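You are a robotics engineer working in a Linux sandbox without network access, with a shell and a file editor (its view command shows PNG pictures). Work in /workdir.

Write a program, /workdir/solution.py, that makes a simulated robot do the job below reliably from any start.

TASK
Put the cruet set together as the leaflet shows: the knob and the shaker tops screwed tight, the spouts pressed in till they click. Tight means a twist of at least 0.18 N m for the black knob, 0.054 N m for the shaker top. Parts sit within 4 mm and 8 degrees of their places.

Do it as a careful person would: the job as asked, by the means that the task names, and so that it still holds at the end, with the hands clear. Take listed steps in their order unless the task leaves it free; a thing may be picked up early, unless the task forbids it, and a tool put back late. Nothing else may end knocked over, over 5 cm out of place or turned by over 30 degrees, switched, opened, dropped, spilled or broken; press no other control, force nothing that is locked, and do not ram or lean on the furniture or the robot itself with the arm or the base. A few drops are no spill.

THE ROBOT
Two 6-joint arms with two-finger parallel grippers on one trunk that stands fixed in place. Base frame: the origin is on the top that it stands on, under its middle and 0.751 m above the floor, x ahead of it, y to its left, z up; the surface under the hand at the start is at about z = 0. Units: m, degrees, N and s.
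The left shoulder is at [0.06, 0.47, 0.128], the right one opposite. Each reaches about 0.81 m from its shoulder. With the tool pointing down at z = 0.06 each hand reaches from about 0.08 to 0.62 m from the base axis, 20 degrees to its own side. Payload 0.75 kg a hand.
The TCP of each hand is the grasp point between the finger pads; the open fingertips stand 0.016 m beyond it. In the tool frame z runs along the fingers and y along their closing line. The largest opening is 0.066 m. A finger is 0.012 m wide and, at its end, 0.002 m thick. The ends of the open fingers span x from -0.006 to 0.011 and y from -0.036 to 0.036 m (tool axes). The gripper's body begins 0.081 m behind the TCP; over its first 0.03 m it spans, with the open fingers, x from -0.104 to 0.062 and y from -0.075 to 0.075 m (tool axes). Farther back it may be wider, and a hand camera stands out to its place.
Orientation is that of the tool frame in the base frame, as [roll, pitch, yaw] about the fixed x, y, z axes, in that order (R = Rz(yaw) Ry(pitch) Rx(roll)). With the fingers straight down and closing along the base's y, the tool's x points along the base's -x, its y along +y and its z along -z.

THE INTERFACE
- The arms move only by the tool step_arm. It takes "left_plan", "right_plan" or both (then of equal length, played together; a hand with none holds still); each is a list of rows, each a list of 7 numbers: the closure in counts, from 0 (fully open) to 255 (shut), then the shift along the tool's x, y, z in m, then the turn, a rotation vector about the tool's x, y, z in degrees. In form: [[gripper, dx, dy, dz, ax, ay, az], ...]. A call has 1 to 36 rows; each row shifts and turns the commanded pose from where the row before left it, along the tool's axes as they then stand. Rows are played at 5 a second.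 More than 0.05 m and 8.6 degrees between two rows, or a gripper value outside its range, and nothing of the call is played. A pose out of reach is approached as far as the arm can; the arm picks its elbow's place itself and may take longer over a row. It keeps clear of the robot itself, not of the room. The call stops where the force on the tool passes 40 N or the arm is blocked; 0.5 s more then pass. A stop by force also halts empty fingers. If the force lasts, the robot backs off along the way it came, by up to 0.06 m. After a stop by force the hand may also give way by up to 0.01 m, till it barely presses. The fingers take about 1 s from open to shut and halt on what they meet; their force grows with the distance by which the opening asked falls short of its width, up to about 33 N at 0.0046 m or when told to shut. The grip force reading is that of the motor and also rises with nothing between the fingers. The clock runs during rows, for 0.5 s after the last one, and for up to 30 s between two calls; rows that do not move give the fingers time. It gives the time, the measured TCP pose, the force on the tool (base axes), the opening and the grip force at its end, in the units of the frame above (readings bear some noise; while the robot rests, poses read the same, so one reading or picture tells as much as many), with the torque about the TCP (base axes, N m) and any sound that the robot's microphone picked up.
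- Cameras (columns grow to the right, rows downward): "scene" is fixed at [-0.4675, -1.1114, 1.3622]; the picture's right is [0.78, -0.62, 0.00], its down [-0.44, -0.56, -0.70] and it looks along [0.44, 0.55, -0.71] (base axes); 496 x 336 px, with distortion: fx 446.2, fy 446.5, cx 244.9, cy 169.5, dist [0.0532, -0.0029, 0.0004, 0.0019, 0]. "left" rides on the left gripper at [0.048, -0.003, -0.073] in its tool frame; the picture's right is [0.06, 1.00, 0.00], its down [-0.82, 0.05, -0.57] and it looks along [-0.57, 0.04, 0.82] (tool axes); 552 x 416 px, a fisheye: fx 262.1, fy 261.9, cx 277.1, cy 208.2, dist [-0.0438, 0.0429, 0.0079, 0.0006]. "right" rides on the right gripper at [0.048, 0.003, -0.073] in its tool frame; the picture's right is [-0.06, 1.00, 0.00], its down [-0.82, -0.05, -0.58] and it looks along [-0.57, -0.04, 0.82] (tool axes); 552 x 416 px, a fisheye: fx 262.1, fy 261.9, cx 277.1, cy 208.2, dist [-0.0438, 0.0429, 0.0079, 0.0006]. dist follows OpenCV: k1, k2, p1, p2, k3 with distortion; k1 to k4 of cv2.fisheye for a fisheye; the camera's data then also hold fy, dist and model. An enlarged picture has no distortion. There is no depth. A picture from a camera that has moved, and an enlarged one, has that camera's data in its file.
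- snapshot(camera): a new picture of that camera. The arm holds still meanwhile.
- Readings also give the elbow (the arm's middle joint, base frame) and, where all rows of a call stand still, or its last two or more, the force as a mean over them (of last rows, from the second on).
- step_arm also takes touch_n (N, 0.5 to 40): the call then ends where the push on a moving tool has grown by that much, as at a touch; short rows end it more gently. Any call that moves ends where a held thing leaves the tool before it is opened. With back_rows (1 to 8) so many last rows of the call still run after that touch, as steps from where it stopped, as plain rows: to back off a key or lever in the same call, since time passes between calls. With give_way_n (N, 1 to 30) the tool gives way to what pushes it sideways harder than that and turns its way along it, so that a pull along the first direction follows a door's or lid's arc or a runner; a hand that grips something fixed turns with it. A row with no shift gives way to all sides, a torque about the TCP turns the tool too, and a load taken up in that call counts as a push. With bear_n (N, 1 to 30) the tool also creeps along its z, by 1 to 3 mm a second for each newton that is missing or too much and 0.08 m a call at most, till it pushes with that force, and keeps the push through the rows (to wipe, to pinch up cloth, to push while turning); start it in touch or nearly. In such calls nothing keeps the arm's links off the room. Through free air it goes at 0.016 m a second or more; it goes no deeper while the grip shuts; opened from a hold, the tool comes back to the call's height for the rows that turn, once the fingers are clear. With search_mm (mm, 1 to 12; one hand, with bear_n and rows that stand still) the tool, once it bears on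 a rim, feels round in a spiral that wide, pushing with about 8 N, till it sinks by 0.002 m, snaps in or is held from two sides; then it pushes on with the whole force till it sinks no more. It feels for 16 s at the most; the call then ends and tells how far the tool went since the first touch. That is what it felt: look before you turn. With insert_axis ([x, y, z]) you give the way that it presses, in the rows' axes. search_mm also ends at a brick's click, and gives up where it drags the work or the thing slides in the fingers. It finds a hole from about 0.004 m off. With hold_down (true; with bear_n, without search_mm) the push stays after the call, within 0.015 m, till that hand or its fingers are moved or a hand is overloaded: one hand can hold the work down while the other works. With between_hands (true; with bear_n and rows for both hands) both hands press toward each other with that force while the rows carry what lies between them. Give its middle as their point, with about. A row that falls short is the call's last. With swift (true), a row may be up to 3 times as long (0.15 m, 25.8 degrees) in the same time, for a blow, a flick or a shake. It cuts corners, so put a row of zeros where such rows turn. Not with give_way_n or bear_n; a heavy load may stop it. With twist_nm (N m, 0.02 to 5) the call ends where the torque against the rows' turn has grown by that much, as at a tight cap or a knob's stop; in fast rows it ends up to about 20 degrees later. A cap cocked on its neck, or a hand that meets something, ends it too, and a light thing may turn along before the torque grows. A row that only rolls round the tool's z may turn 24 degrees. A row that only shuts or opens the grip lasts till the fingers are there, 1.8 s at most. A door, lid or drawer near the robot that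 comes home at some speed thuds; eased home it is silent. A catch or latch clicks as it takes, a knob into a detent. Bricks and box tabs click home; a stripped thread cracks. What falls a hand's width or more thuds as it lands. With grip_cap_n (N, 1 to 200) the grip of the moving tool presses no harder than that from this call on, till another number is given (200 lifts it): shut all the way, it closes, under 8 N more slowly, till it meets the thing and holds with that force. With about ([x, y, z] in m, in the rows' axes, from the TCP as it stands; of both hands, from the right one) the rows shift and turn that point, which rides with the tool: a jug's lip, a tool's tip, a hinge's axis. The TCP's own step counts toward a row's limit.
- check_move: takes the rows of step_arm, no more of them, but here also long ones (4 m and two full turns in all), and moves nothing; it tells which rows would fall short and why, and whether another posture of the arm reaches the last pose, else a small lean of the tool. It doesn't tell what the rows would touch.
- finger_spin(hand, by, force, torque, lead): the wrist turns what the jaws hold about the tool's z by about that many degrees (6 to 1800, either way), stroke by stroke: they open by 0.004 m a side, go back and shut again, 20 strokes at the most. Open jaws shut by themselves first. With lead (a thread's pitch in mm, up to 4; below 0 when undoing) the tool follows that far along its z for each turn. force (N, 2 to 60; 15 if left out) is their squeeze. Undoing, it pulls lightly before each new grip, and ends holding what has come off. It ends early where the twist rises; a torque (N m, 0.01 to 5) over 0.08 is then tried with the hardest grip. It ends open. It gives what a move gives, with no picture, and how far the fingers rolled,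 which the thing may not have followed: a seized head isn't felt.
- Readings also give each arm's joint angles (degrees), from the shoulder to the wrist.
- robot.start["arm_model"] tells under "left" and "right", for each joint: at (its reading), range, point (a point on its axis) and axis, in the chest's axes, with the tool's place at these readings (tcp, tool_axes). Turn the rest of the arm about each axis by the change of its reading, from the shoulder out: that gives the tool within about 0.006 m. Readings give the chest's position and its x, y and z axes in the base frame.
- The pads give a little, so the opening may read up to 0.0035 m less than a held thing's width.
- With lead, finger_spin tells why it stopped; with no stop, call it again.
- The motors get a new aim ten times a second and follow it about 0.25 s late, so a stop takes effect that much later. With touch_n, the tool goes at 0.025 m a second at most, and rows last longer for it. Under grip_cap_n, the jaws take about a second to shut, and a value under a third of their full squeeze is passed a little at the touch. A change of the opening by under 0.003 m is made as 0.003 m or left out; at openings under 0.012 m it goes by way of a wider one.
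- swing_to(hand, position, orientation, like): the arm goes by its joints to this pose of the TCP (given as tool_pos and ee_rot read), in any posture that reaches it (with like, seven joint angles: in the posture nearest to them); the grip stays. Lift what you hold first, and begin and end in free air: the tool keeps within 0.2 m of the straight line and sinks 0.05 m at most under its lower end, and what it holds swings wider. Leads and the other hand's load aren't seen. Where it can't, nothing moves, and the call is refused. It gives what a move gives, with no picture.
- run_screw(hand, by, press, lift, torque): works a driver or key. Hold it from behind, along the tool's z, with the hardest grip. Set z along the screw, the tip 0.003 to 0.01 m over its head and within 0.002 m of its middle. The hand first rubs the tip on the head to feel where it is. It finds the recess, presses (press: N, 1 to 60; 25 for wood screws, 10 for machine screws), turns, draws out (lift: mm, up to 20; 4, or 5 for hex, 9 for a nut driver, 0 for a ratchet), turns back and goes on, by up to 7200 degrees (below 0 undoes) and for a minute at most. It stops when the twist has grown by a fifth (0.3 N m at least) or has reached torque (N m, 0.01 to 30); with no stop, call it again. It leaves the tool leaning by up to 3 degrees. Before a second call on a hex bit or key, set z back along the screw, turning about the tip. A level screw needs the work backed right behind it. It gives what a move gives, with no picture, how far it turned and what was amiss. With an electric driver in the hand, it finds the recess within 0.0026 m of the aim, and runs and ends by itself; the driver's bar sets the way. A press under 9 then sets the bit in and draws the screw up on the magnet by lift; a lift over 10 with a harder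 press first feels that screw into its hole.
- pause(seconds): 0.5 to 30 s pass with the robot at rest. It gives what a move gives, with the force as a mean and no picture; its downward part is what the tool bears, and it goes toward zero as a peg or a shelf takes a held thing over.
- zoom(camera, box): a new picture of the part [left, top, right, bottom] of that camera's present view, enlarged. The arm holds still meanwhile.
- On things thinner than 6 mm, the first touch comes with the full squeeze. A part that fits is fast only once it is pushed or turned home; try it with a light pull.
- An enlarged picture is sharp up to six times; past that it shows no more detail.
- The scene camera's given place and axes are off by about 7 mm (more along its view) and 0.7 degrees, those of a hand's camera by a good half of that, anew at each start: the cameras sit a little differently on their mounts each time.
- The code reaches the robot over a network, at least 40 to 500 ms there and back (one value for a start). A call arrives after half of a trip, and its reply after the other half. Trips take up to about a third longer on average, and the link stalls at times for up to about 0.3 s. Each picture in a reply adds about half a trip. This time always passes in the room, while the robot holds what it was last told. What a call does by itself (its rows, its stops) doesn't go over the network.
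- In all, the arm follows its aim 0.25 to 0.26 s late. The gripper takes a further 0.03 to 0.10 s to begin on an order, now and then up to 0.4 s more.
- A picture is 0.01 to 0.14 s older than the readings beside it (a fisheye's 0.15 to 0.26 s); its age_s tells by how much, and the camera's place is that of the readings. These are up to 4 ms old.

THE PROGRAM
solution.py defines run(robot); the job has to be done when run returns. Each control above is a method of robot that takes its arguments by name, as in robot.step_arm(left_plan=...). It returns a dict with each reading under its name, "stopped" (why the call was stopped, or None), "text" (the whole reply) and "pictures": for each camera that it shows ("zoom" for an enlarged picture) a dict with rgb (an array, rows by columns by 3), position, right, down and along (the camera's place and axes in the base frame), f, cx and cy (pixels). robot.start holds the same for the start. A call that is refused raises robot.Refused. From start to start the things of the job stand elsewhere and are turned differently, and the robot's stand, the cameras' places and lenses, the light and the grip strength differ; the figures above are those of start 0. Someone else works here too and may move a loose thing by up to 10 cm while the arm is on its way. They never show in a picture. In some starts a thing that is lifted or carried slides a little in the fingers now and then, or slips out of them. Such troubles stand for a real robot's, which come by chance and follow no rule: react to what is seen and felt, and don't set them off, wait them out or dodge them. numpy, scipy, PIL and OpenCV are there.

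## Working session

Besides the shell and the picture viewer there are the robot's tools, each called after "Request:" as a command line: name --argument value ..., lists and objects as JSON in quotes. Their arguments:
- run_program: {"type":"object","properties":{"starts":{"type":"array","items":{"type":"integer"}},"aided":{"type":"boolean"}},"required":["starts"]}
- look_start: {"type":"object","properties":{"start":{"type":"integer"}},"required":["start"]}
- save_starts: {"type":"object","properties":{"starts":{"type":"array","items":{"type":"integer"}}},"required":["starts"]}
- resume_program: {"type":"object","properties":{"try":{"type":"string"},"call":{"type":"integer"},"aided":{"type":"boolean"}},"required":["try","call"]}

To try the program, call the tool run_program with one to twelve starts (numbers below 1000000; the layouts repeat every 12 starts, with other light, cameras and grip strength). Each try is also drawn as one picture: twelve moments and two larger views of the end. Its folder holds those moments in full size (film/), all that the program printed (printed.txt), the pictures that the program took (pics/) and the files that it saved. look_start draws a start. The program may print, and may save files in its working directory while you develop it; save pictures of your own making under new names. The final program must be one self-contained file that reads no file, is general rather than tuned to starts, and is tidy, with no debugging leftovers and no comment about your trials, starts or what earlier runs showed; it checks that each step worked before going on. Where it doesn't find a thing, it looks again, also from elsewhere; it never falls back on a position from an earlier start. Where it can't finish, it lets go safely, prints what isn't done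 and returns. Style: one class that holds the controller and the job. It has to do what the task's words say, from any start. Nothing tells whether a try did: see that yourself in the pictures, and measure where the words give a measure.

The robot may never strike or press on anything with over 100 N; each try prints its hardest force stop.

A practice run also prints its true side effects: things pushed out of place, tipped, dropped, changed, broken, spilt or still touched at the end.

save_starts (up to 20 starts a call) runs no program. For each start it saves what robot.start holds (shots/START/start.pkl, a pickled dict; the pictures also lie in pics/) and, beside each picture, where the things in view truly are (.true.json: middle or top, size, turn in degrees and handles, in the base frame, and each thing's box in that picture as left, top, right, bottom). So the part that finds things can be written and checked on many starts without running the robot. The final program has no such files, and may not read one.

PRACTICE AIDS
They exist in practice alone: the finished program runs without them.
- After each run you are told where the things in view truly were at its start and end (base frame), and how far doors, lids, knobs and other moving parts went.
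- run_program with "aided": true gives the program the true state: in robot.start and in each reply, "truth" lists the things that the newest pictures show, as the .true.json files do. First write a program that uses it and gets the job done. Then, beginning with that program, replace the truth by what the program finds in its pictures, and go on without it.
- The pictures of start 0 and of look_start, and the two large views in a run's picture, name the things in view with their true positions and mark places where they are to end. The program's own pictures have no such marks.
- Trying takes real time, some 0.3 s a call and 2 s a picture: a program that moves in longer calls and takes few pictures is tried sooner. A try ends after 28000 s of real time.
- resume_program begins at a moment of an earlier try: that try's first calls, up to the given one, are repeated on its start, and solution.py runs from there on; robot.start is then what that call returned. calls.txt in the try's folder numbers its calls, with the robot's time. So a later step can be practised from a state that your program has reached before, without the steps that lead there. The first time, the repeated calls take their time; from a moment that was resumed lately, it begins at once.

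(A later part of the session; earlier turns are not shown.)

```bash
cd /workdir; ls; wc -l src/*; cat mk.sh; cat dev.py
```

```text
__pycache__
cal1.py
cam.py
conv.py
dev.py
dev2.py
devlib.py
dumplog.py
e1.py
e2.py
e3.py
e4.py
e5.py
e6.py
e7.py
fitq.py
kin.py
lagfit.py
lib.py
mk.sh
mkres.py
mont.py
pics
rect.py
resume.txt
runs
sfm.py
shots
solution.py
src
src_old
start0
sv
t_balls.py
t_cal.py
t_cal2.py
t_cal3.py
t_cal4.py
t_col.py
t_dry.py
t_fit.py
t_fit2.py
t_inv.py
t_o2.py
t_opt.py
t_opt2.py
t_ortho.py
t_prof.py
t_s2.py
t_shots.py
t_survey.py
t_votes.py
v
x1.py
x2.py
  187 src/a_head.py
   90 src/a_world.py
  229 src/a_x_shapes.py
  347 src/b_motion.py
  143 src/c_calib.py
  194 src/c_vision.py
  142 src/c_where.py
   15 src/d_survey.py
 1347 total
#!/bin/bash
# mk.sh [experiment.py] [checkpoint]
cd /workdir; cat src/[a-y]*.py dev.py $1 > solution.py
if [ -n "$2" ]; then realpath $2 > resume.txt; else rm -f resume.txt; fi
python3 -m py_compile solution.py


# ---- development harness (not part of the final program)
import re, os, pickle, json, time, traceback, copy
np.set_printoptions(precision=2, suppress=True, linewidth=190)
cv2.setNumThreads(1)
class Dev(CruetAssembler):
    def __init__(self, robot):
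        self.ncall = 0; self.servo = []; self.truth = {}; self.out = open('out.txt', 'w')
        self.note_truth(robot.start)
        if os.path.exists('/workdir/resume.txt'):
            state = pickle.load(open(open('/workdir/resume.txt').read().strip(), 'rb'))
            self.__dict__.update(state); self.robot = robot; self.resumed = True
            self.rebind()
        else:
            self.resumed = False
            super().__init__(robot)
    def rebind(self):
        for t in self.things.values(): t.shape = SHAPES[t.shape.name]
    def note_truth(self, reply):
        for t in reply.get('truth') or []:
            L = self.truth.setdefault(t['name'], [])
            L[:] = [u for u in L if t['name'] in ('shaker top', 'pouring spout') and norm(np.array(u['centre']) - t['centre']) > .015] + [t]
    def say(self, *a):
        print('[%d %.0fs cpu%.0f]' % (self.ncall, self.reply['time_s'], time.process_time()), *a, file=self.out, flush=True)
    def call(self, name, **k):
        self.ncall += 1
        r = super().call(name, **k); self.note_truth(r)
        if r.get('stopped') or 'out of reach' in r['text']:
            self.say('STOP', name, r.get('stopped'), '|', ' '.join(l for l in r['text'].split('\n') if not re.match(r'(left|right)_|time_s|chest|truth', l))[:500], *[np.degrees(a.reading) for a in self.arms])
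        return r
    def checkpoint(self, tag):
        state = {k: v for k, v in self.__dict__.items() if k not in ('robot', 'out', 'resumed')}
        pickle.dump(state, open('ck_%04d_%s.pkl' % (self.ncall, tag), 'wb'))
```

```bash
cd /workdir; cat src/a_head.py src/a_world.py src/a_x_shapes.py
```

```text
"""Assemble the cruet set with two soft arms and their hand cameras."""
import itertools
from types import SimpleNamespace as Record

import cv2
import numpy as np
from scipy import ndimage
from scipy.sparse import coo_matrix
from scipy.sparse.csgraph import connected_components
from scipy.spatial.transform import Rotation

MM = 1e-3
DEG = np.pi / 180
EX, EY, UP = np.eye(3)
HANDS = ("left", "right")

# Arm geometry. Joint angles are kept in the right arm's sign convention.
SIDE = {"left": 1.0, "right": -1.0}
JOINT_SIGNS = {"left": np.array([-1.0, 1, 1, -1, 1, -1]), "right": np.ones(6)}
NOMINAL = {hand: Record(shoulder=np.array([0.06, 0.47 * SIDE[hand], 0.1279]), tilt=np.eye(3)) for hand in HANDS}
UPPER_ARM = np.array([0.05955, 0.0, 0.3])
FOREARM = 0.3
HAND_LENGTH = 0.1997
JOINT_LOW = np.array([-150, -95, 27, -140, 14, -166]) * DEG
JOINT_HIGH = np.array([150, 66, 168, 140, 120, 166]) * DEG
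FULL_OPENING = 0.066
FINGERTIP = 0.016
PAD_CENTRE = 0.003
CAMERA_PLACE = {"left": np.array([48.41, -2.72, -74.25]) * MM, "right": np.array([47.67, 2.52, -72.42]) * MM}
CAMERA_TURN = {"left": np.array([-28.08, -26.42, 83.62]) * DEG, "right": np.array([-26.9, -28.51, 90.19]) * DEG}

# Usual size of an arm's errors: joint offsets, shift and turn of its camera, shift and tilt of its base.
ERROR_SIZES = np.r_[np.array([1.0, 0.5, 0.5, 2.5, 1.8, 2.5]) * DEG, np.array([6, 3, 6]) * MM, [0.23 * DEG] * 3,
                    np.array([3, 1.5, 2]) * MM, np.array([0.15, 0.6]) * DEG]

# Servo model: stiffness (N m/rad), dry friction (as an angle) and its growth with load.
STIFFNESS = np.array([43.0, 265.0, 238.0, 50.0, 150.0, 10.4])
FRICTION = np.array([0.19, 0.32, 0.35, 0.19, 0.21, 0.17]) * DEG
LOAD_FRICTION = np.array([0.0, 0.32, 0.08, 0.0, 0.0, 0.0])
LINK_MASSES = (0.79, 0.32, 0.52)

# Survey poses: TCP x, y, z, then the tool's heading and lean in degrees.
SURVEY = {
    "left": [(0.21, 0.03, 0.26, 50, -20), (0.15, 0.16, 0.24, 70, -20), (0.40, 0.28, 0.20, 10, 25),
             (0.27, 0.42, 0.23, -30, -25), (0.44, 0.11, 0.21, -120, 40), (0.17, 0.15, 0.26, -140, -25),
             (0.33, 0.16, 0.22, -160, -20), (0.26, 0.36, 0.21, -120, -20), (0.28, 0.38, 0.20, -90, -5)],
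    "right": [(0.17, -0.17, 0.26, 10, -25), (0.15, -0.28, 0.21, 10, 35), (0.39, -0.32, 0.21, -140, -15),
              (0.23, -0.43, 0.25, -20, -25), (0.20, -0.42, 0.27, 10, -10), (0.33, -0.20, 0.23, 70, 50),
              (0.37, -0.19, 0.18, -170, -25), (0.35, -0.09, 0.25, 130, -25), (0.35, -0.49, 0.24, 40, -25)],
}


def unit(v):
    v = np.asarray(v, float)
    return v / np.maximum(np.linalg.norm(v, axis=-1, keepdims=True), 1e-12)


def norm(v):
    return np.sqrt(np.einsum("...i,...i->...", v, v))


def dot(a, b):
    return np.einsum("...i,...i->...", a, b)


def angle_between(a, b):
    return np.arccos(np.clip(dot(unit(a), unit(b)), -1, 1))


def turn(vector):
    """Rotation matrices of rotation vectors."""
    vector = np.asarray(vector, float)
    return Rotation.from_rotvec(vector.reshape(-1, 3)).as_matrix().reshape(vector.shape + (3,))


def turn_vector(matrix):
    return Rotation.from_matrix(matrix.reshape(-1, 3, 3)).as_rotvec().reshape(matrix.shape[:-1])


def turn_about(axis, angle):
    """Rotation matrices about coordinate axis 0, 1 or 2."""
    cos, sin = np.cos(angle), np.sin(angle)
    matrix = np.zeros(np.shape(angle) + (3, 3))
    i, j = (axis + 1) % 3, (axis + 2) % 3
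    matrix[..., axis, axis] = 1
    matrix[..., i, i] = matrix[..., j, j] = cos
    matrix[..., j, i], matrix[..., i, j] = sin, -sin
    return matrix


def turn_onto(a, b):
    """The shortest rotation that takes direction a to direction b."""
    axis = np.cross(a, b)
    if norm(axis) < 1e-9:
        axis = frame_along(a)[:, 0]
    return turn(unit(axis) * angle_between(a, b))


def frame_along(axis):
    """A frame whose z is the given axis and whose x is level."""
    axis = unit(axis)
    x = unit(np.cross(UP, axis) + 1e-6 * EX)
    y = unit(np.cross(axis, x))
    return np.stack([np.cross(y, axis), y, axis], -1)


def apply(matrix, vector):
    return np.einsum("...ij,...j->...i", matrix, vector)


def skew(v):
    return np.cross(np.eye(3), v[..., None, :])


def heading(angle):
    return np.stack([np.cos(angle), np.sin(angle), np.zeros_like(angle)], -1)


def tool_frame(yaw, lean):
    """A tool that leans from straight down toward a heading, with its camera underneath."""
    return turn_about(2, yaw) @ turn_about(1, -lean) @ np.diag([-1.0, 1.0, -1.0])


def arm_frames(arm, q):
    """TCP position and frame, joint axes and a point on each axis."""
    q = np.asarray(q, float)
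    waist = arm.tilt @ turn_about(2, q[..., 0])
    upper = waist @ turn_about(1, q[..., 1])
    fore = upper @ turn_about(1, q[..., 2])
    rolled = fore @ turn_about(2, q[..., 3])
    pitched = rolled @ turn_about(1, q[..., 4])
    tool = pitched @ turn_about(2, q[..., 5])
    elbow = arm.shoulder + upper @ UPPER_ARM
    wrist = elbow + FOREARM * fore[..., 2]
    shoulder = np.broadcast_to(arm.shoulder, elbow.shape)
    axes = [waist[..., 2], waist[..., 1], waist[..., 1], fore[..., 2], rolled[..., 1], tool[..., 2]]
    points = [shoulder, shoulder, elbow, wrist, wrist, wrist]
    return wrist + HAND_LENGTH * tool[..., 2], tool, np.stack(axes, -2), np.stack(points, -2)


def forward(arm, q):
    return arm_frames(arm, q)[:2]


def jacobian(arm, q, point):
    _, _, axes, points = arm_frames(arm, q)
    return np.vstack([np.cross(axes, point - points).T, axes.T])


def inverse(arm, position, frame):
    """Joint angles for TCP poses, and how far they stay inside the joint limits."""
    wrist = (position - HAND_LENGTH * frame[..., 2] - arm.shoulder) @ arm.tilt
    upper, bend = norm(UPPER_ARM), np.arctan2(UPPER_ARM[0], UPPER_ARM[2])
    cos = np.clip((dot(wrist, wrist) - upper ** 2 - FOREARM ** 2) / (2 * upper * FOREARM), -1, 1)
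    elbow = np.arccos(cos)
    waist = np.arctan2(wrist[..., 1], wrist[..., 0])
    shoulder = (np.arctan2(norm(wrist[..., :2]), wrist[..., 2]) - bend
                - np.arctan2(FOREARM * np.sin(elbow), upper + FOREARM * cos))
    fore = arm.tilt @ turn_about(2, waist) @ turn_about(1, shoulder + elbow + bend)
    rest = np.swapaxes(fore, -1, -2) @ frame
    q = np.stack([waist, shoulder, elbow + bend, np.arctan2(rest[..., 1, 2], rest[..., 0, 2]),
                  np.arccos(np.clip(rest[..., 2, 2], -1, 1)),
                  np.arctan2(rest[..., 2, 1], -rest[..., 2, 0])], -1)
    return q, np.minimum(q - JOINT_LOW, JOINT_HIGH - q).min(-1)


def project(view, points):
    """Pixels at which base-frame points appear."""
    local = (points - view.centre) @ view.frame
    if view.dist is None:
        scale = 1 / np.maximum(local[..., 2], 1e-6)
    else:
        radius = norm(local[..., :2]) + 1e-12
        angle = np.arctan2(radius, local[..., 2])
        scale = angle * np.polyval(view.dist, angle ** 2) / radius
    return local[..., :2] * scale[..., None] * view.focal + view.middle


def bearings(view, pixels):
    """Unit rays through pixels, in the camera's frame."""
    flat = (np.asarray(pixels, float) - view.middle) / view.focal
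    if view.dist is None:
        return unit(np.concatenate([flat, np.ones_like(flat[..., :1])], -1))
    radius = norm(flat) + 1e-12
    angles = np.linspace(0, 1.6, 400)
    angle = np.interp(radius, angles * np.polyval(view.dist, angles ** 2), angles)
    return np.concatenate([flat * (np.sin(angle) / radius)[..., None], np.cos(angle)[..., None]], -1)


# A solid is one row: centre (3), frame (9), half sizes (3), radius at the bottom and the top.
def box(low, high):
    low, high = np.array(low) * MM, np.array(high) * MM
    return np.r_[(low + high) / 2, np.eye(3).ravel(), (high - low) / 2, 0, 0]


def cone(bottom, top, radius, top_radius=None, at=(0, 0)):
    radii = [radius, radius if top_radius is None else top_radius]
    return np.r_[np.r_[at, (bottom + top) / 2] * MM, np.eye(3).ravel(),
                 np.r_[0, 0, (top - bottom) / 2, radii] * MM]


def rod_between(start, end, radius):
    return np.r_[(start + end) / 2, frame_along(end - start).ravel(),
                 0, 0, norm(end - start) / 2, radius, radius]


def placed_solids(solids, position, frame):
    moved = np.array(solids, float)
    moved[:, :3] = position + moved[:, :3] @ frame.T
    moved[:, 3:12] = (frame @ moved[:, 3:12].reshape(-1, 3, 3)).reshape(-1, 9)
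    return moved


def solid_distance(solid, points):
    local = (points - solid[:3]) @ solid[3:12].reshape(3, 3)
    half, (bottom, top) = solid[12:15], solid[15:]
    along = abs(local[..., 2]) - half[2]
    if bottom or top:
        slope = (top - bottom) / (2 * half[2])
        radius = (top + bottom) / 2 + slope * np.clip(local[..., 2], -half[2], half[2])
        across = (norm(local[..., :2]) - radius) / np.hypot(1, slope)
    else:
        x, y = abs(local[..., 0]) - half[0], abs(local[..., 1]) - half[1]
        across = np.where((x > 0) & (y > 0), np.hypot(x, y), np.maximum(x, y))
    return np.where((across > 0) & (along > 0), np.hypot(across, along), np.maximum(across, along))


def distance_to(solids, points, limit):
    """Signed distance from each point to the nearest solid, exact up to the limit."""
    flat = points.reshape(-1, 3)
    nearest = np.full(len(flat), float(limit))
    if len(solids) and len(flat):
        extent = solids[:, 12:15] + solids[:, 15:].max(1)[:, None] * [1, 1, 0]
        extent = apply(abs(solids[:, 3:12]).reshape(-1, 3, 3), extent) + limit
        low, high = solids[:, :3] - extent, solids[:, :3] + extent
        x, y, z = np.ascontiguousarray(flat.T)
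        for k in np.flatnonzero(((low < flat.max(0)) & (high > flat.min(0))).all(1)):
            near = np.flatnonzero((z < high[k, 2]) & (y > low[k, 1]) & (y < high[k, 1])
                                  & (x > low[k, 0]) & (x < high[k, 0]))
            if len(near):
                nearest[near] = np.minimum(nearest[near], solid_distance(solids[k], flat[near]))
    return nearest.reshape(points.shape[:-1])


def finger_balls():
    """Balls (x, y, z, radius) that fill one finger, y counted from its tip's inner face."""
    balls = []
    for z in (14.5, 11, 7, 2, -4, -11, -20, -31, -44, -58):
        inner = 0.095 * (16 - z)
        radius = (np.interp(z, [-45, -33, 6, 16], [27, 24, 5.5, 2.5]) - inner) / 2
        low = np.interp(z, [-45, -35, 0, 16], [-23, -19, -6, -1.5]) + radius
        high = np.interp(z, [-45, -35, 0, 16], [31, 23, 12, 8.5]) - radius
        balls += [(x, inner + radius, z, radius) for x in np.linspace(low, high, 3)]
    return np.array(balls) * MM


FINGER_BALLS = finger_balls()
BODY_BALLS = np.array(
    [(x, y, -85, 15) for x in (-7, 7) for y in range(-62, 63, 31)]
    + [(x, y, z, 8) for x in (-14, 14) for y in (-69, 69) for z in (-78, -92)]
    + [(32, 0, -82, 10), (52, 0, -80, 12), (-26, 0, -102, 14), (-45, 0, -114, 15), (-8, 0, -114, 28),
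       (0, 0, -150, 34), (0, 0, -198, 40)]
    + [(x, y, z, 18) for x, z in ((-72, -118), (-92, -108)) for y in (-9, 9)]) * MM
HAND_SOLIDS = np.array([box((-23, -60, -72), (31, 60, 16)), box((-22, -76, -100), (64, 76, -70)),
                        box((-106, -24, -136), (22, 24, -92)), cone(-235, -130, 36)])
ROBOT_SOLIDS = np.array(
    [box((-2000, -2000, -200), (2000, 2000, 0)), cone(0, 95, 52),
     rod_between(np.array([0, 0, 0.07]), np.array([-0.17, 0, 0.64]), 0.025)]
    + [solid for y in (-470, 470) for solid in (cone(0, 12, 108, at=(60, y)), cone(0, 160, 68, at=(60, y)))])
# What the arms keep out of until the table has been looked at.
UNSEEN = np.array([box((60, -560, 0), (560, 560, 125)), box((170, -80, 0), (400, 80, 185)),
                   box((520, -300, 0), (800, 140, 130)), box((590, -300, 0), (800, 140, 275))])


def hand_balls(opening):
    finger = FINGER_BALLS + [0, opening / 2, 0, 0]
    return np.vstack([finger, finger * [1, -1, 1, 1], BODY_BALLS])


def ring(radius, height, spacing, at=(0, 0)):
    """Points, tangents and outward directions round a level circle (mm)."""
    count = max(int(2 * np.pi * radius / spacing), 10)
    outward = heading(np.arange(count) * 2 * np.pi / count)
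    return np.r_[at, height] + radius * outward, np.cross(UP, outward), outward


def edge_rows(points, tangents, face, other_face, crease, concave=False):
    """Edge samples: point, tangent, both faces' normals, weight as a crease, and concavity."""
    columns = [np.broadcast_to(part, points.shape) for part in (points * MM, tangents, face, other_face)]
    return np.hstack(columns + [np.tile([crease, concave], (len(points), 1))])


def box_edges(low, high, spacing, inward=False):
    """The upright and top edges of a box (mm), or the rim of a recess."""
    corners = np.array([low[:2], (high[0], low[1]), high[:2], (low[0], high[1])], float)
    rows = []
    for start, end in zip(corners, np.roll(corners, -1, 0)):
        count = max(int(norm(end - start) / spacing), 1)
        line = start + (np.arange(count)[:, None] + 0.5) / count * (end - start)
        tangent = unit(np.r_[end - start, 0])
        side = np.cross(tangent, UP) * (-1 if inward else 1)
        rows.append(edge_rows(np.c_[line, np.full(count, high[2])], tangent, side, UP, 0.7))
        rows.append(edge_rows(np.c_[line, np.full(count, low[2])], tangent, side, UP, 0.7, True))
    return np.vstack(rows)


def hole_edges(radius, height, spacing, at):
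    points, tangents, outward = ring(radius, height, spacing, at)
    return edge_rows(points, tangents, -outward, UP, 0.7)


def turned_surface(profile, spacing, colours=()):
    """Edge, limb and skin samples of a profile (radius, height) turned about z."""
    profile = np.array(profile, float)
    sides = np.diff(profile, axis=0)
    normals = unit(sides[:, ::-1] * [1, -1])
    edges, limbs, skin = [], [np.zeros((0, 4))], []
    for (radius, height), before, after in zip(profile[1:], normals, normals[1:]):
        points, tangents, outward = ring(radius, height, spacing)
        faces = [normal[0] * outward + normal[1] * UP for normal in (before, after)]
        concave = before[0] * after[1] < before[1] * after[0]
        edges.append(edge_rows(points, tangents, *faces, 0.7 * (before @ after < 0.6), concave))
    for start, side, normal in zip(profile, sides, normals):
        count = int(norm(side) / spacing + 0.5)
        if normal[0] > 0.05 and count:
            along = start + (np.arange(count)[:, None] + 0.5) / count * side
            limbs.append(np.c_[along * MM, np.tile(normal, (count, 1))])
        count = int(norm(side) / (2 * spacing)) + 1
        for radius, height in start + (np.arange(count)[:, None] + 0.5) / count * side:
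            for tint, (_, low, high) in enumerate(colours):
                if normal[0] > -0.5 and low <= height <= high:
                    points, _, outward = ring(radius, height, 2 * spacing)
                    area = 2 * np.pi * radius * norm(side) / count / len(points) * MM ** 2
                    skin.append(np.c_[points * MM, normal[0] * outward + normal[1] * UP,
                                      np.tile([area, tint], (len(points), 1))])
    return np.vstack(edges), np.vstack(limbs), np.vstack(skin or [np.zeros((0, 8))])


def finish_shape(shape):
    """Add what follows from a shape's solids: its middle, reach and a filling of balls."""
    shape.solids = np.array(shape.solids)
    extent = shape.solids[:, 12:15] + shape.solids[:, 15:].max(1)[:, None] * [1, 1, 0]
    low, high = (shape.solids[:, :3] - extent).min(0), (shape.solids[:, :3] + extent).max(0)
    shape.middle, shape.height = (low + high) / 2, high[2]
    shape.reach = norm(shape.edges[:, :3] - shape.middle).max()
    balls = []
    for solid in shape.solids:
        centre, half, radius = solid[:3], solid[12:15], solid[15:].max()
        if radius:
            size = min(radius * 0.5, half[2])
            for height in np.linspace(size - half[2], half[2] - size, int(half[2] / max(size, 0.006) * 1.2) + 1):
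                girth = np.interp(height, [-half[2], half[2]], solid[15:])
                around = heading(np.arange(8) * np.pi / 4) * (girth - size) if radius > 0.005 else np.zeros((1, 3))
                balls += [np.r_[centre + point + height * UP, size if radius > 0.005 else radius] for point in around]
        else:
            size = half.min()
            grid = [np.linspace(size - h, h - size, int((h - size) / 0.011) + 1) for h in half]
            balls += [np.r_[centre + point, size] for point in itertools.product(*grid)]
    shape.balls = np.array(balls)
    return shape


def turned_shape(name, colours, profile, solids, spacing, mass, **traits):
    """A turned part; colours is one tint, or a list of bands (tint, from height, to height)."""
    colours = [(colours, 0, 200)] if isinstance(colours, str) else colours
    edges, limbs, skin = turned_surface(profile, spacing, colours)
    return finish_shape(Record(name=name, tints=[band[0] for band in colours], edges=edges, limbs=limbs, skin=skin, turned=True,
                               profile=np.array(profile) * MM, solids=[cone(*row) for row in solids],
                               spacing=spacing * MM, mass=mass, **traits))


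def flat_shape(name, tint, edges, solids, spacing, mass, skin, post=None):
    """A part with straight edges, and perhaps a turned post on its z axis."""
    limbs = np.zeros((0, 4))
    if post:
        rings, limbs, _ = turned_surface(post, 2.5)
        edges = edges + [rings]
    skin = np.array([(x * MM, y * MM, z * MM, 0, 0, 1, (3 * spacing * MM) ** 2, 0) for x, y, z in skin])
    return finish_shape(Record(name=name, tints=(tint,), edges=np.vstack(edges), limbs=limbs, skin=skin,
                               turned=False, solids=solids, spacing=spacing * MM, mass=mass))


def bottle_shape(name, tint):
    return turned_shape(name, [(tint, 0, 35), (tint, 58, 108)], [(0, 0), (20, 0), (22, 2), (22, 73), (21.3, 76.5), (12.2, 93.2), (12.2, 107),
                                        (11.2, 108), (8.4, 108), (8.4, 100)],
                        [(0, 75, 22), (75, 93, 22, 12.2), (93, 108, 12.2)], 3.5, 0.1)


def caster_shape(name, tint):
    return turned_shape(name, [(tint, 0, 36), (tint, 54, 68)], [(0, 0), (16, 0), (18, 2), (18, 56), (17.3, 57.6), (15.5, 58.3), (13.4, 58.3),
                                        (13.4, 68), (0, 68)], [(0, 58, 18), (58, 68, 13.4)], 3.0, 0.06)


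def tube_shape(name, tint, radius, height, spacing):
    return turned_shape(name, tint, [(4.6, 3), (4.6, 0), (radius, 0), (radius, height), (4.6, height), (4.6, height - 3)],
                        [(0, height, radius)], spacing, 0.02)


# The stand and the rack have their origin under the rod, x toward the back and y to the left.
TRAY_FLOOR = 0.014
RACK_PLATE = 0.032
RACK_HOLES = {"oil": (22, 70, 22.8), "vinegar": (22, -70, 22.8), "salt": (-50, 78, 18.8), "pepper": (-50, 26, 18.8),
              "sugar": (-50, -26, 18.8), "pot": (-50, -78, 18.8)}
SHAPES = {shape.name: shape for shape in (
    flat_shape("stand", "wood",
               [box_edges((-87, -120, 0), (63, 120, 20), 6), box_edges((-80, -113, 14), (56, 113, 20), 6, True)],
               [box((-87, -120, 0), (63, 120, 14)), box((-87, -120, 14), (-80, 120, 20)), box((56, -120, 14), (63, 120, 20)),
                box((-87, -120, 14), (63, -113, 20)), box((-87, 113, 14), (63, 120, 20)), cone(14, 182, 4)], 6, 0.35,
               itertools.product(range(-66, 50, 18), range(-99, 100, 18), [14]),
               post=[(4, 14), (4, 167), (3.8, 168), (3.8, 180.5), (2.7, 182), (0, 182)]),
    flat_shape("rack", "steel",
               [box_edges((-79, -112, 29), (55, 112, 32), 5)]
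               + [hole_edges(radius, 32, 4, (x, y)) for x, y, radius in RACK_HOLES.values()],
               [box((-79, -112, 29), (55, 112, 32)), cone(32, 52, 12)]
               + [cone(0, 29, 4, at=(x, y)) for x in (-73, 49) for y in (-106, 106)], 5, 0.2,
               itertools.product((-74, -20, -8), range(-100, 101, 20), [32]),
               post=[(20, 32), (12, 32), (12, 52), (4.7, 52), (4.7, 48)]),
    flat_shape("left board", "board", [box_edges((-134, -134, 0), (134, 134, 10), 9)],
               [box((-134, -134, 0), (134, 134, 10))], 9, 0, itertools.product(range(-121, 122, 27), range(-121, 122, 27), [10])),
    flat_shape("right board", "board",
               [box_edges((-135, -114, 0), (135, 114, 10), 9), box_edges((-114, -100, 10), (-76, 100, 28), 9)],
               [box((-135, -114, 0), (135, 114, 10)), box((-114, -100, 10), (-76, 100, 28)), cone(28, 54, 8, at=(-95, -70))],
               9, 0, itertools.product(range(-121, 122, 27), range(-100, 101, 25), [10])),
    tube_shape("stem", "wood", 11, 95, 3.0),
    tube_shape("collar", "white", 16, 10, 2.2),
    turned_shape("knob", "black", [(4, 4), (4, 0), (12, 0), (12, 10.3), (17, 14.3), (17, 29), (15.5, 32.5), (12, 34), (0, 34)],
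                 [(0, 12, 12), (12, 30, 17), (30, 34, 17, 13)], 2.5, 0.03),
    bottle_shape("oil", "green"),
    bottle_shape("vinegar", "red"),
    turned_shape("spout", [("cork", 0, 11.9), ("metal", 12, 48)],
                 [(0, 0), (6.6, 0), (8.1, 3), (8.1, 12), (12.5, 12), (12.5, 22.5), (12, 23), (4.5, 23), (2.7, 48), (0, 48)],
                 [(0, 12, 8.1), (12, 23, 12.5), (23, 48, 4.5, 2.7)], 2.0, 0.015),
    caster_shape("salt", "white"),
    caster_shape("pepper", "black"),
    caster_shape("sugar", "teal"),
    turned_shape("top", [("metal", 12, 19)], [(0, 12), (14, 12), (14, 0), (17, 0), (17, 12.6), (15.9, 14.8), (13.9, 15.7), (8.5, 17.8), (0, 18.4)],
                 [(0, 14, 17), (14, 18, 16, 8)], 2.2, 0.015),
    turned_shape("pot", "yellow", [(0, 0), (17, 0), (18, 1), (18, 46), (14.5, 46), (14.5, 36)], [(0, 46, 18)], 2.8, 0.04),
    turned_shape("liner", "blue", [(0, 0), (13, 0), (14, 1), (14, 54), (11, 54), (11, 44)], [(0, 54, 14)], 2.8, 0.02),
    turned_shape("lid", "yellow", [(4.2, 4), (4.2, 0), (9.1, 0), (10.1, 1.8), (10.1, 7), (16, 7), (16, 14.2), (15.4, 15.4),
                                      (14.1, 16), (4.2, 16), (4.2, 12)], [(0, 7, 10.1), (7, 16, 16)], 2.2, 0.01),
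    turned_shape("dipper", [("scarlet", 26, 44)], [(0, 0), (2, 0), (3.5, 3), (3.5, 26), (7.5, 26), (7.5, 40.8), (6.5, 43), (4.3, 44), (0, 44)],
                 [(0, 26, 3.5), (26, 44, 7.5)], 1.8, 0.005),
)}


def outline(shape, eyes):
    """Edge samples of a shape as seen from eyes in its own frame: points, tangents, weights."""
    edges, eyes = shape.edges, eyes[:, None]
    sight = eyes - edges[:, :3]
    front, other = dot(sight, edges[:, 6:9]) > 0, dot(sight, edges[:, 9:12]) > 0
    weights = np.where(front & other, edges[:, 12], (front != other) * (1 - edges[:, 13]))
    points = [np.broadcast_to(edges[:, :3], sight.shape)]
    tangents, weights = [np.broadcast_to(edges[:, 3:6], sight.shape)], [weights]
    radius, height, outward, upward = shape.limbs.T
    cos = (radius - upward / outward * (eyes[..., 2] - height)) / (norm(eyes[..., :2]) + 1e-9)
    for sign in (-1, 1):
        radial = heading(np.arctan2(eyes[..., 1], eyes[..., 0]) + sign * np.arccos(np.clip(cos, -1, 1)))
        points.append(radial * radius[:, None] + height[:, None] * UP)
        tangents.append(outward[:, None] * UP - upward[:, None] * radial)
        weights.append((abs(cos) < 1) * np.sqrt(1 - dot(unit(eyes - points[-1]), tangents[-1]) ** 2))
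    points, tangents, weights = (np.concatenate(part, 1) for part in (points, tangents, weights))
    shown = np.nonzero(weights)
    steps = np.geomspace(2.5 * MM, 1.6 * shape.reach, 9)[:, None]
    probes = points[shown][:, None] + steps * unit(eyes[shown[0], 0] - points[shown])[:, None]
    weights[shown] *= distance_to(shape.solids, probes, 0).min(1) > -0.9 * MM
    return points, tangents, weights


def attitudes(tilts, step):
    """Frames whose z has one of the given tilts from upright, all round in even steps (degrees)."""
    axes = []
    for tilt in np.array(tilts) * DEG:
        count = max(int(360 * np.sin(tilt) / step + 0.5), 1)
        axes += list(heading(np.arange(count) * 2 * np.pi / count) * np.sin(tilt) + np.cos(tilt) * UP)
    return frame_along(np.array(axes))


TINT_BAND = 6 * MM
# Log brightness, log red/green and log blue/green against the scene's light parts: means, then spreads.
TINTS = {name: np.float32(row).reshape(2, 3) for name, row in {
    "white": (0.25, -0.07, 0.08, 0.22, 0.06, 0.08), "black": (-1.1, 0.04, 0.0, 0.3, 0.07, 0.1),
    "steel": (-0.07, 0.02, 0.02, 0.25, 0.06, 0.07), "metal": (-0.3, 0.02, 0.01, 0.42, 0.08, 0.1),
    "cork": (-0.35, 0.14, -0.28, 0.3, 0.06, 0.1), "wood": (-0.69, 0.29, -0.26, 0.18, 0.06, 0.1),
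    "green": (-0.5, -0.14, -0.65, 0.35, 0.08, 0.22), "red": (-0.9, 0.7, 0.0, 0.35, 0.2, 0.12),
    "scarlet": (-0.6, 0.92, -0.2, 0.3, 0.2, 0.12), "teal": (-0.3, -0.53, 0.02, 0.35, 0.18, 0.1),
    "yellow": (-0.25, 0.12, -0.88, 0.4, 0.08, 0.22), "blue": (-0.67, -0.2, 0.69, 0.35, 0.16, 0.22),
    "board": (-0.12, 0.07, -0.17, 0.28, 0.05, 0.09), "table": (-1.28, 0.33, -0.18, 0.27, 0.13, 0.13)}.items()}
LARGE_THINGS = ("stand", "rack", "left board", "right board")
SMALL_THINGS = ("stem", "collar", "knob", "oil", "vinegar", "spout 1", "spout 2", "salt", "pepper", "sugar",
                "top 1", "top 2", "top 3", "pot", "liner", "lid", "dipper")
LEAFLET_LEAN = 30 * DEG


def shape_of(name):
    return SHAPES[name.rstrip(" 123")]


LOOSE_ATTITUDES = attitudes((0, 20, 68, 90, 112, 160, 180), 16)
GRID_STEP = 0.005
GRID_LEVELS = np.array([0.012, 0.021, 0.032, 0.042, 0.056])
SURE, DOUBTFUL = 0.42, 0.2


def middle_of(thing):
    return thing.position + thing.frame @ thing.shape.middle
```

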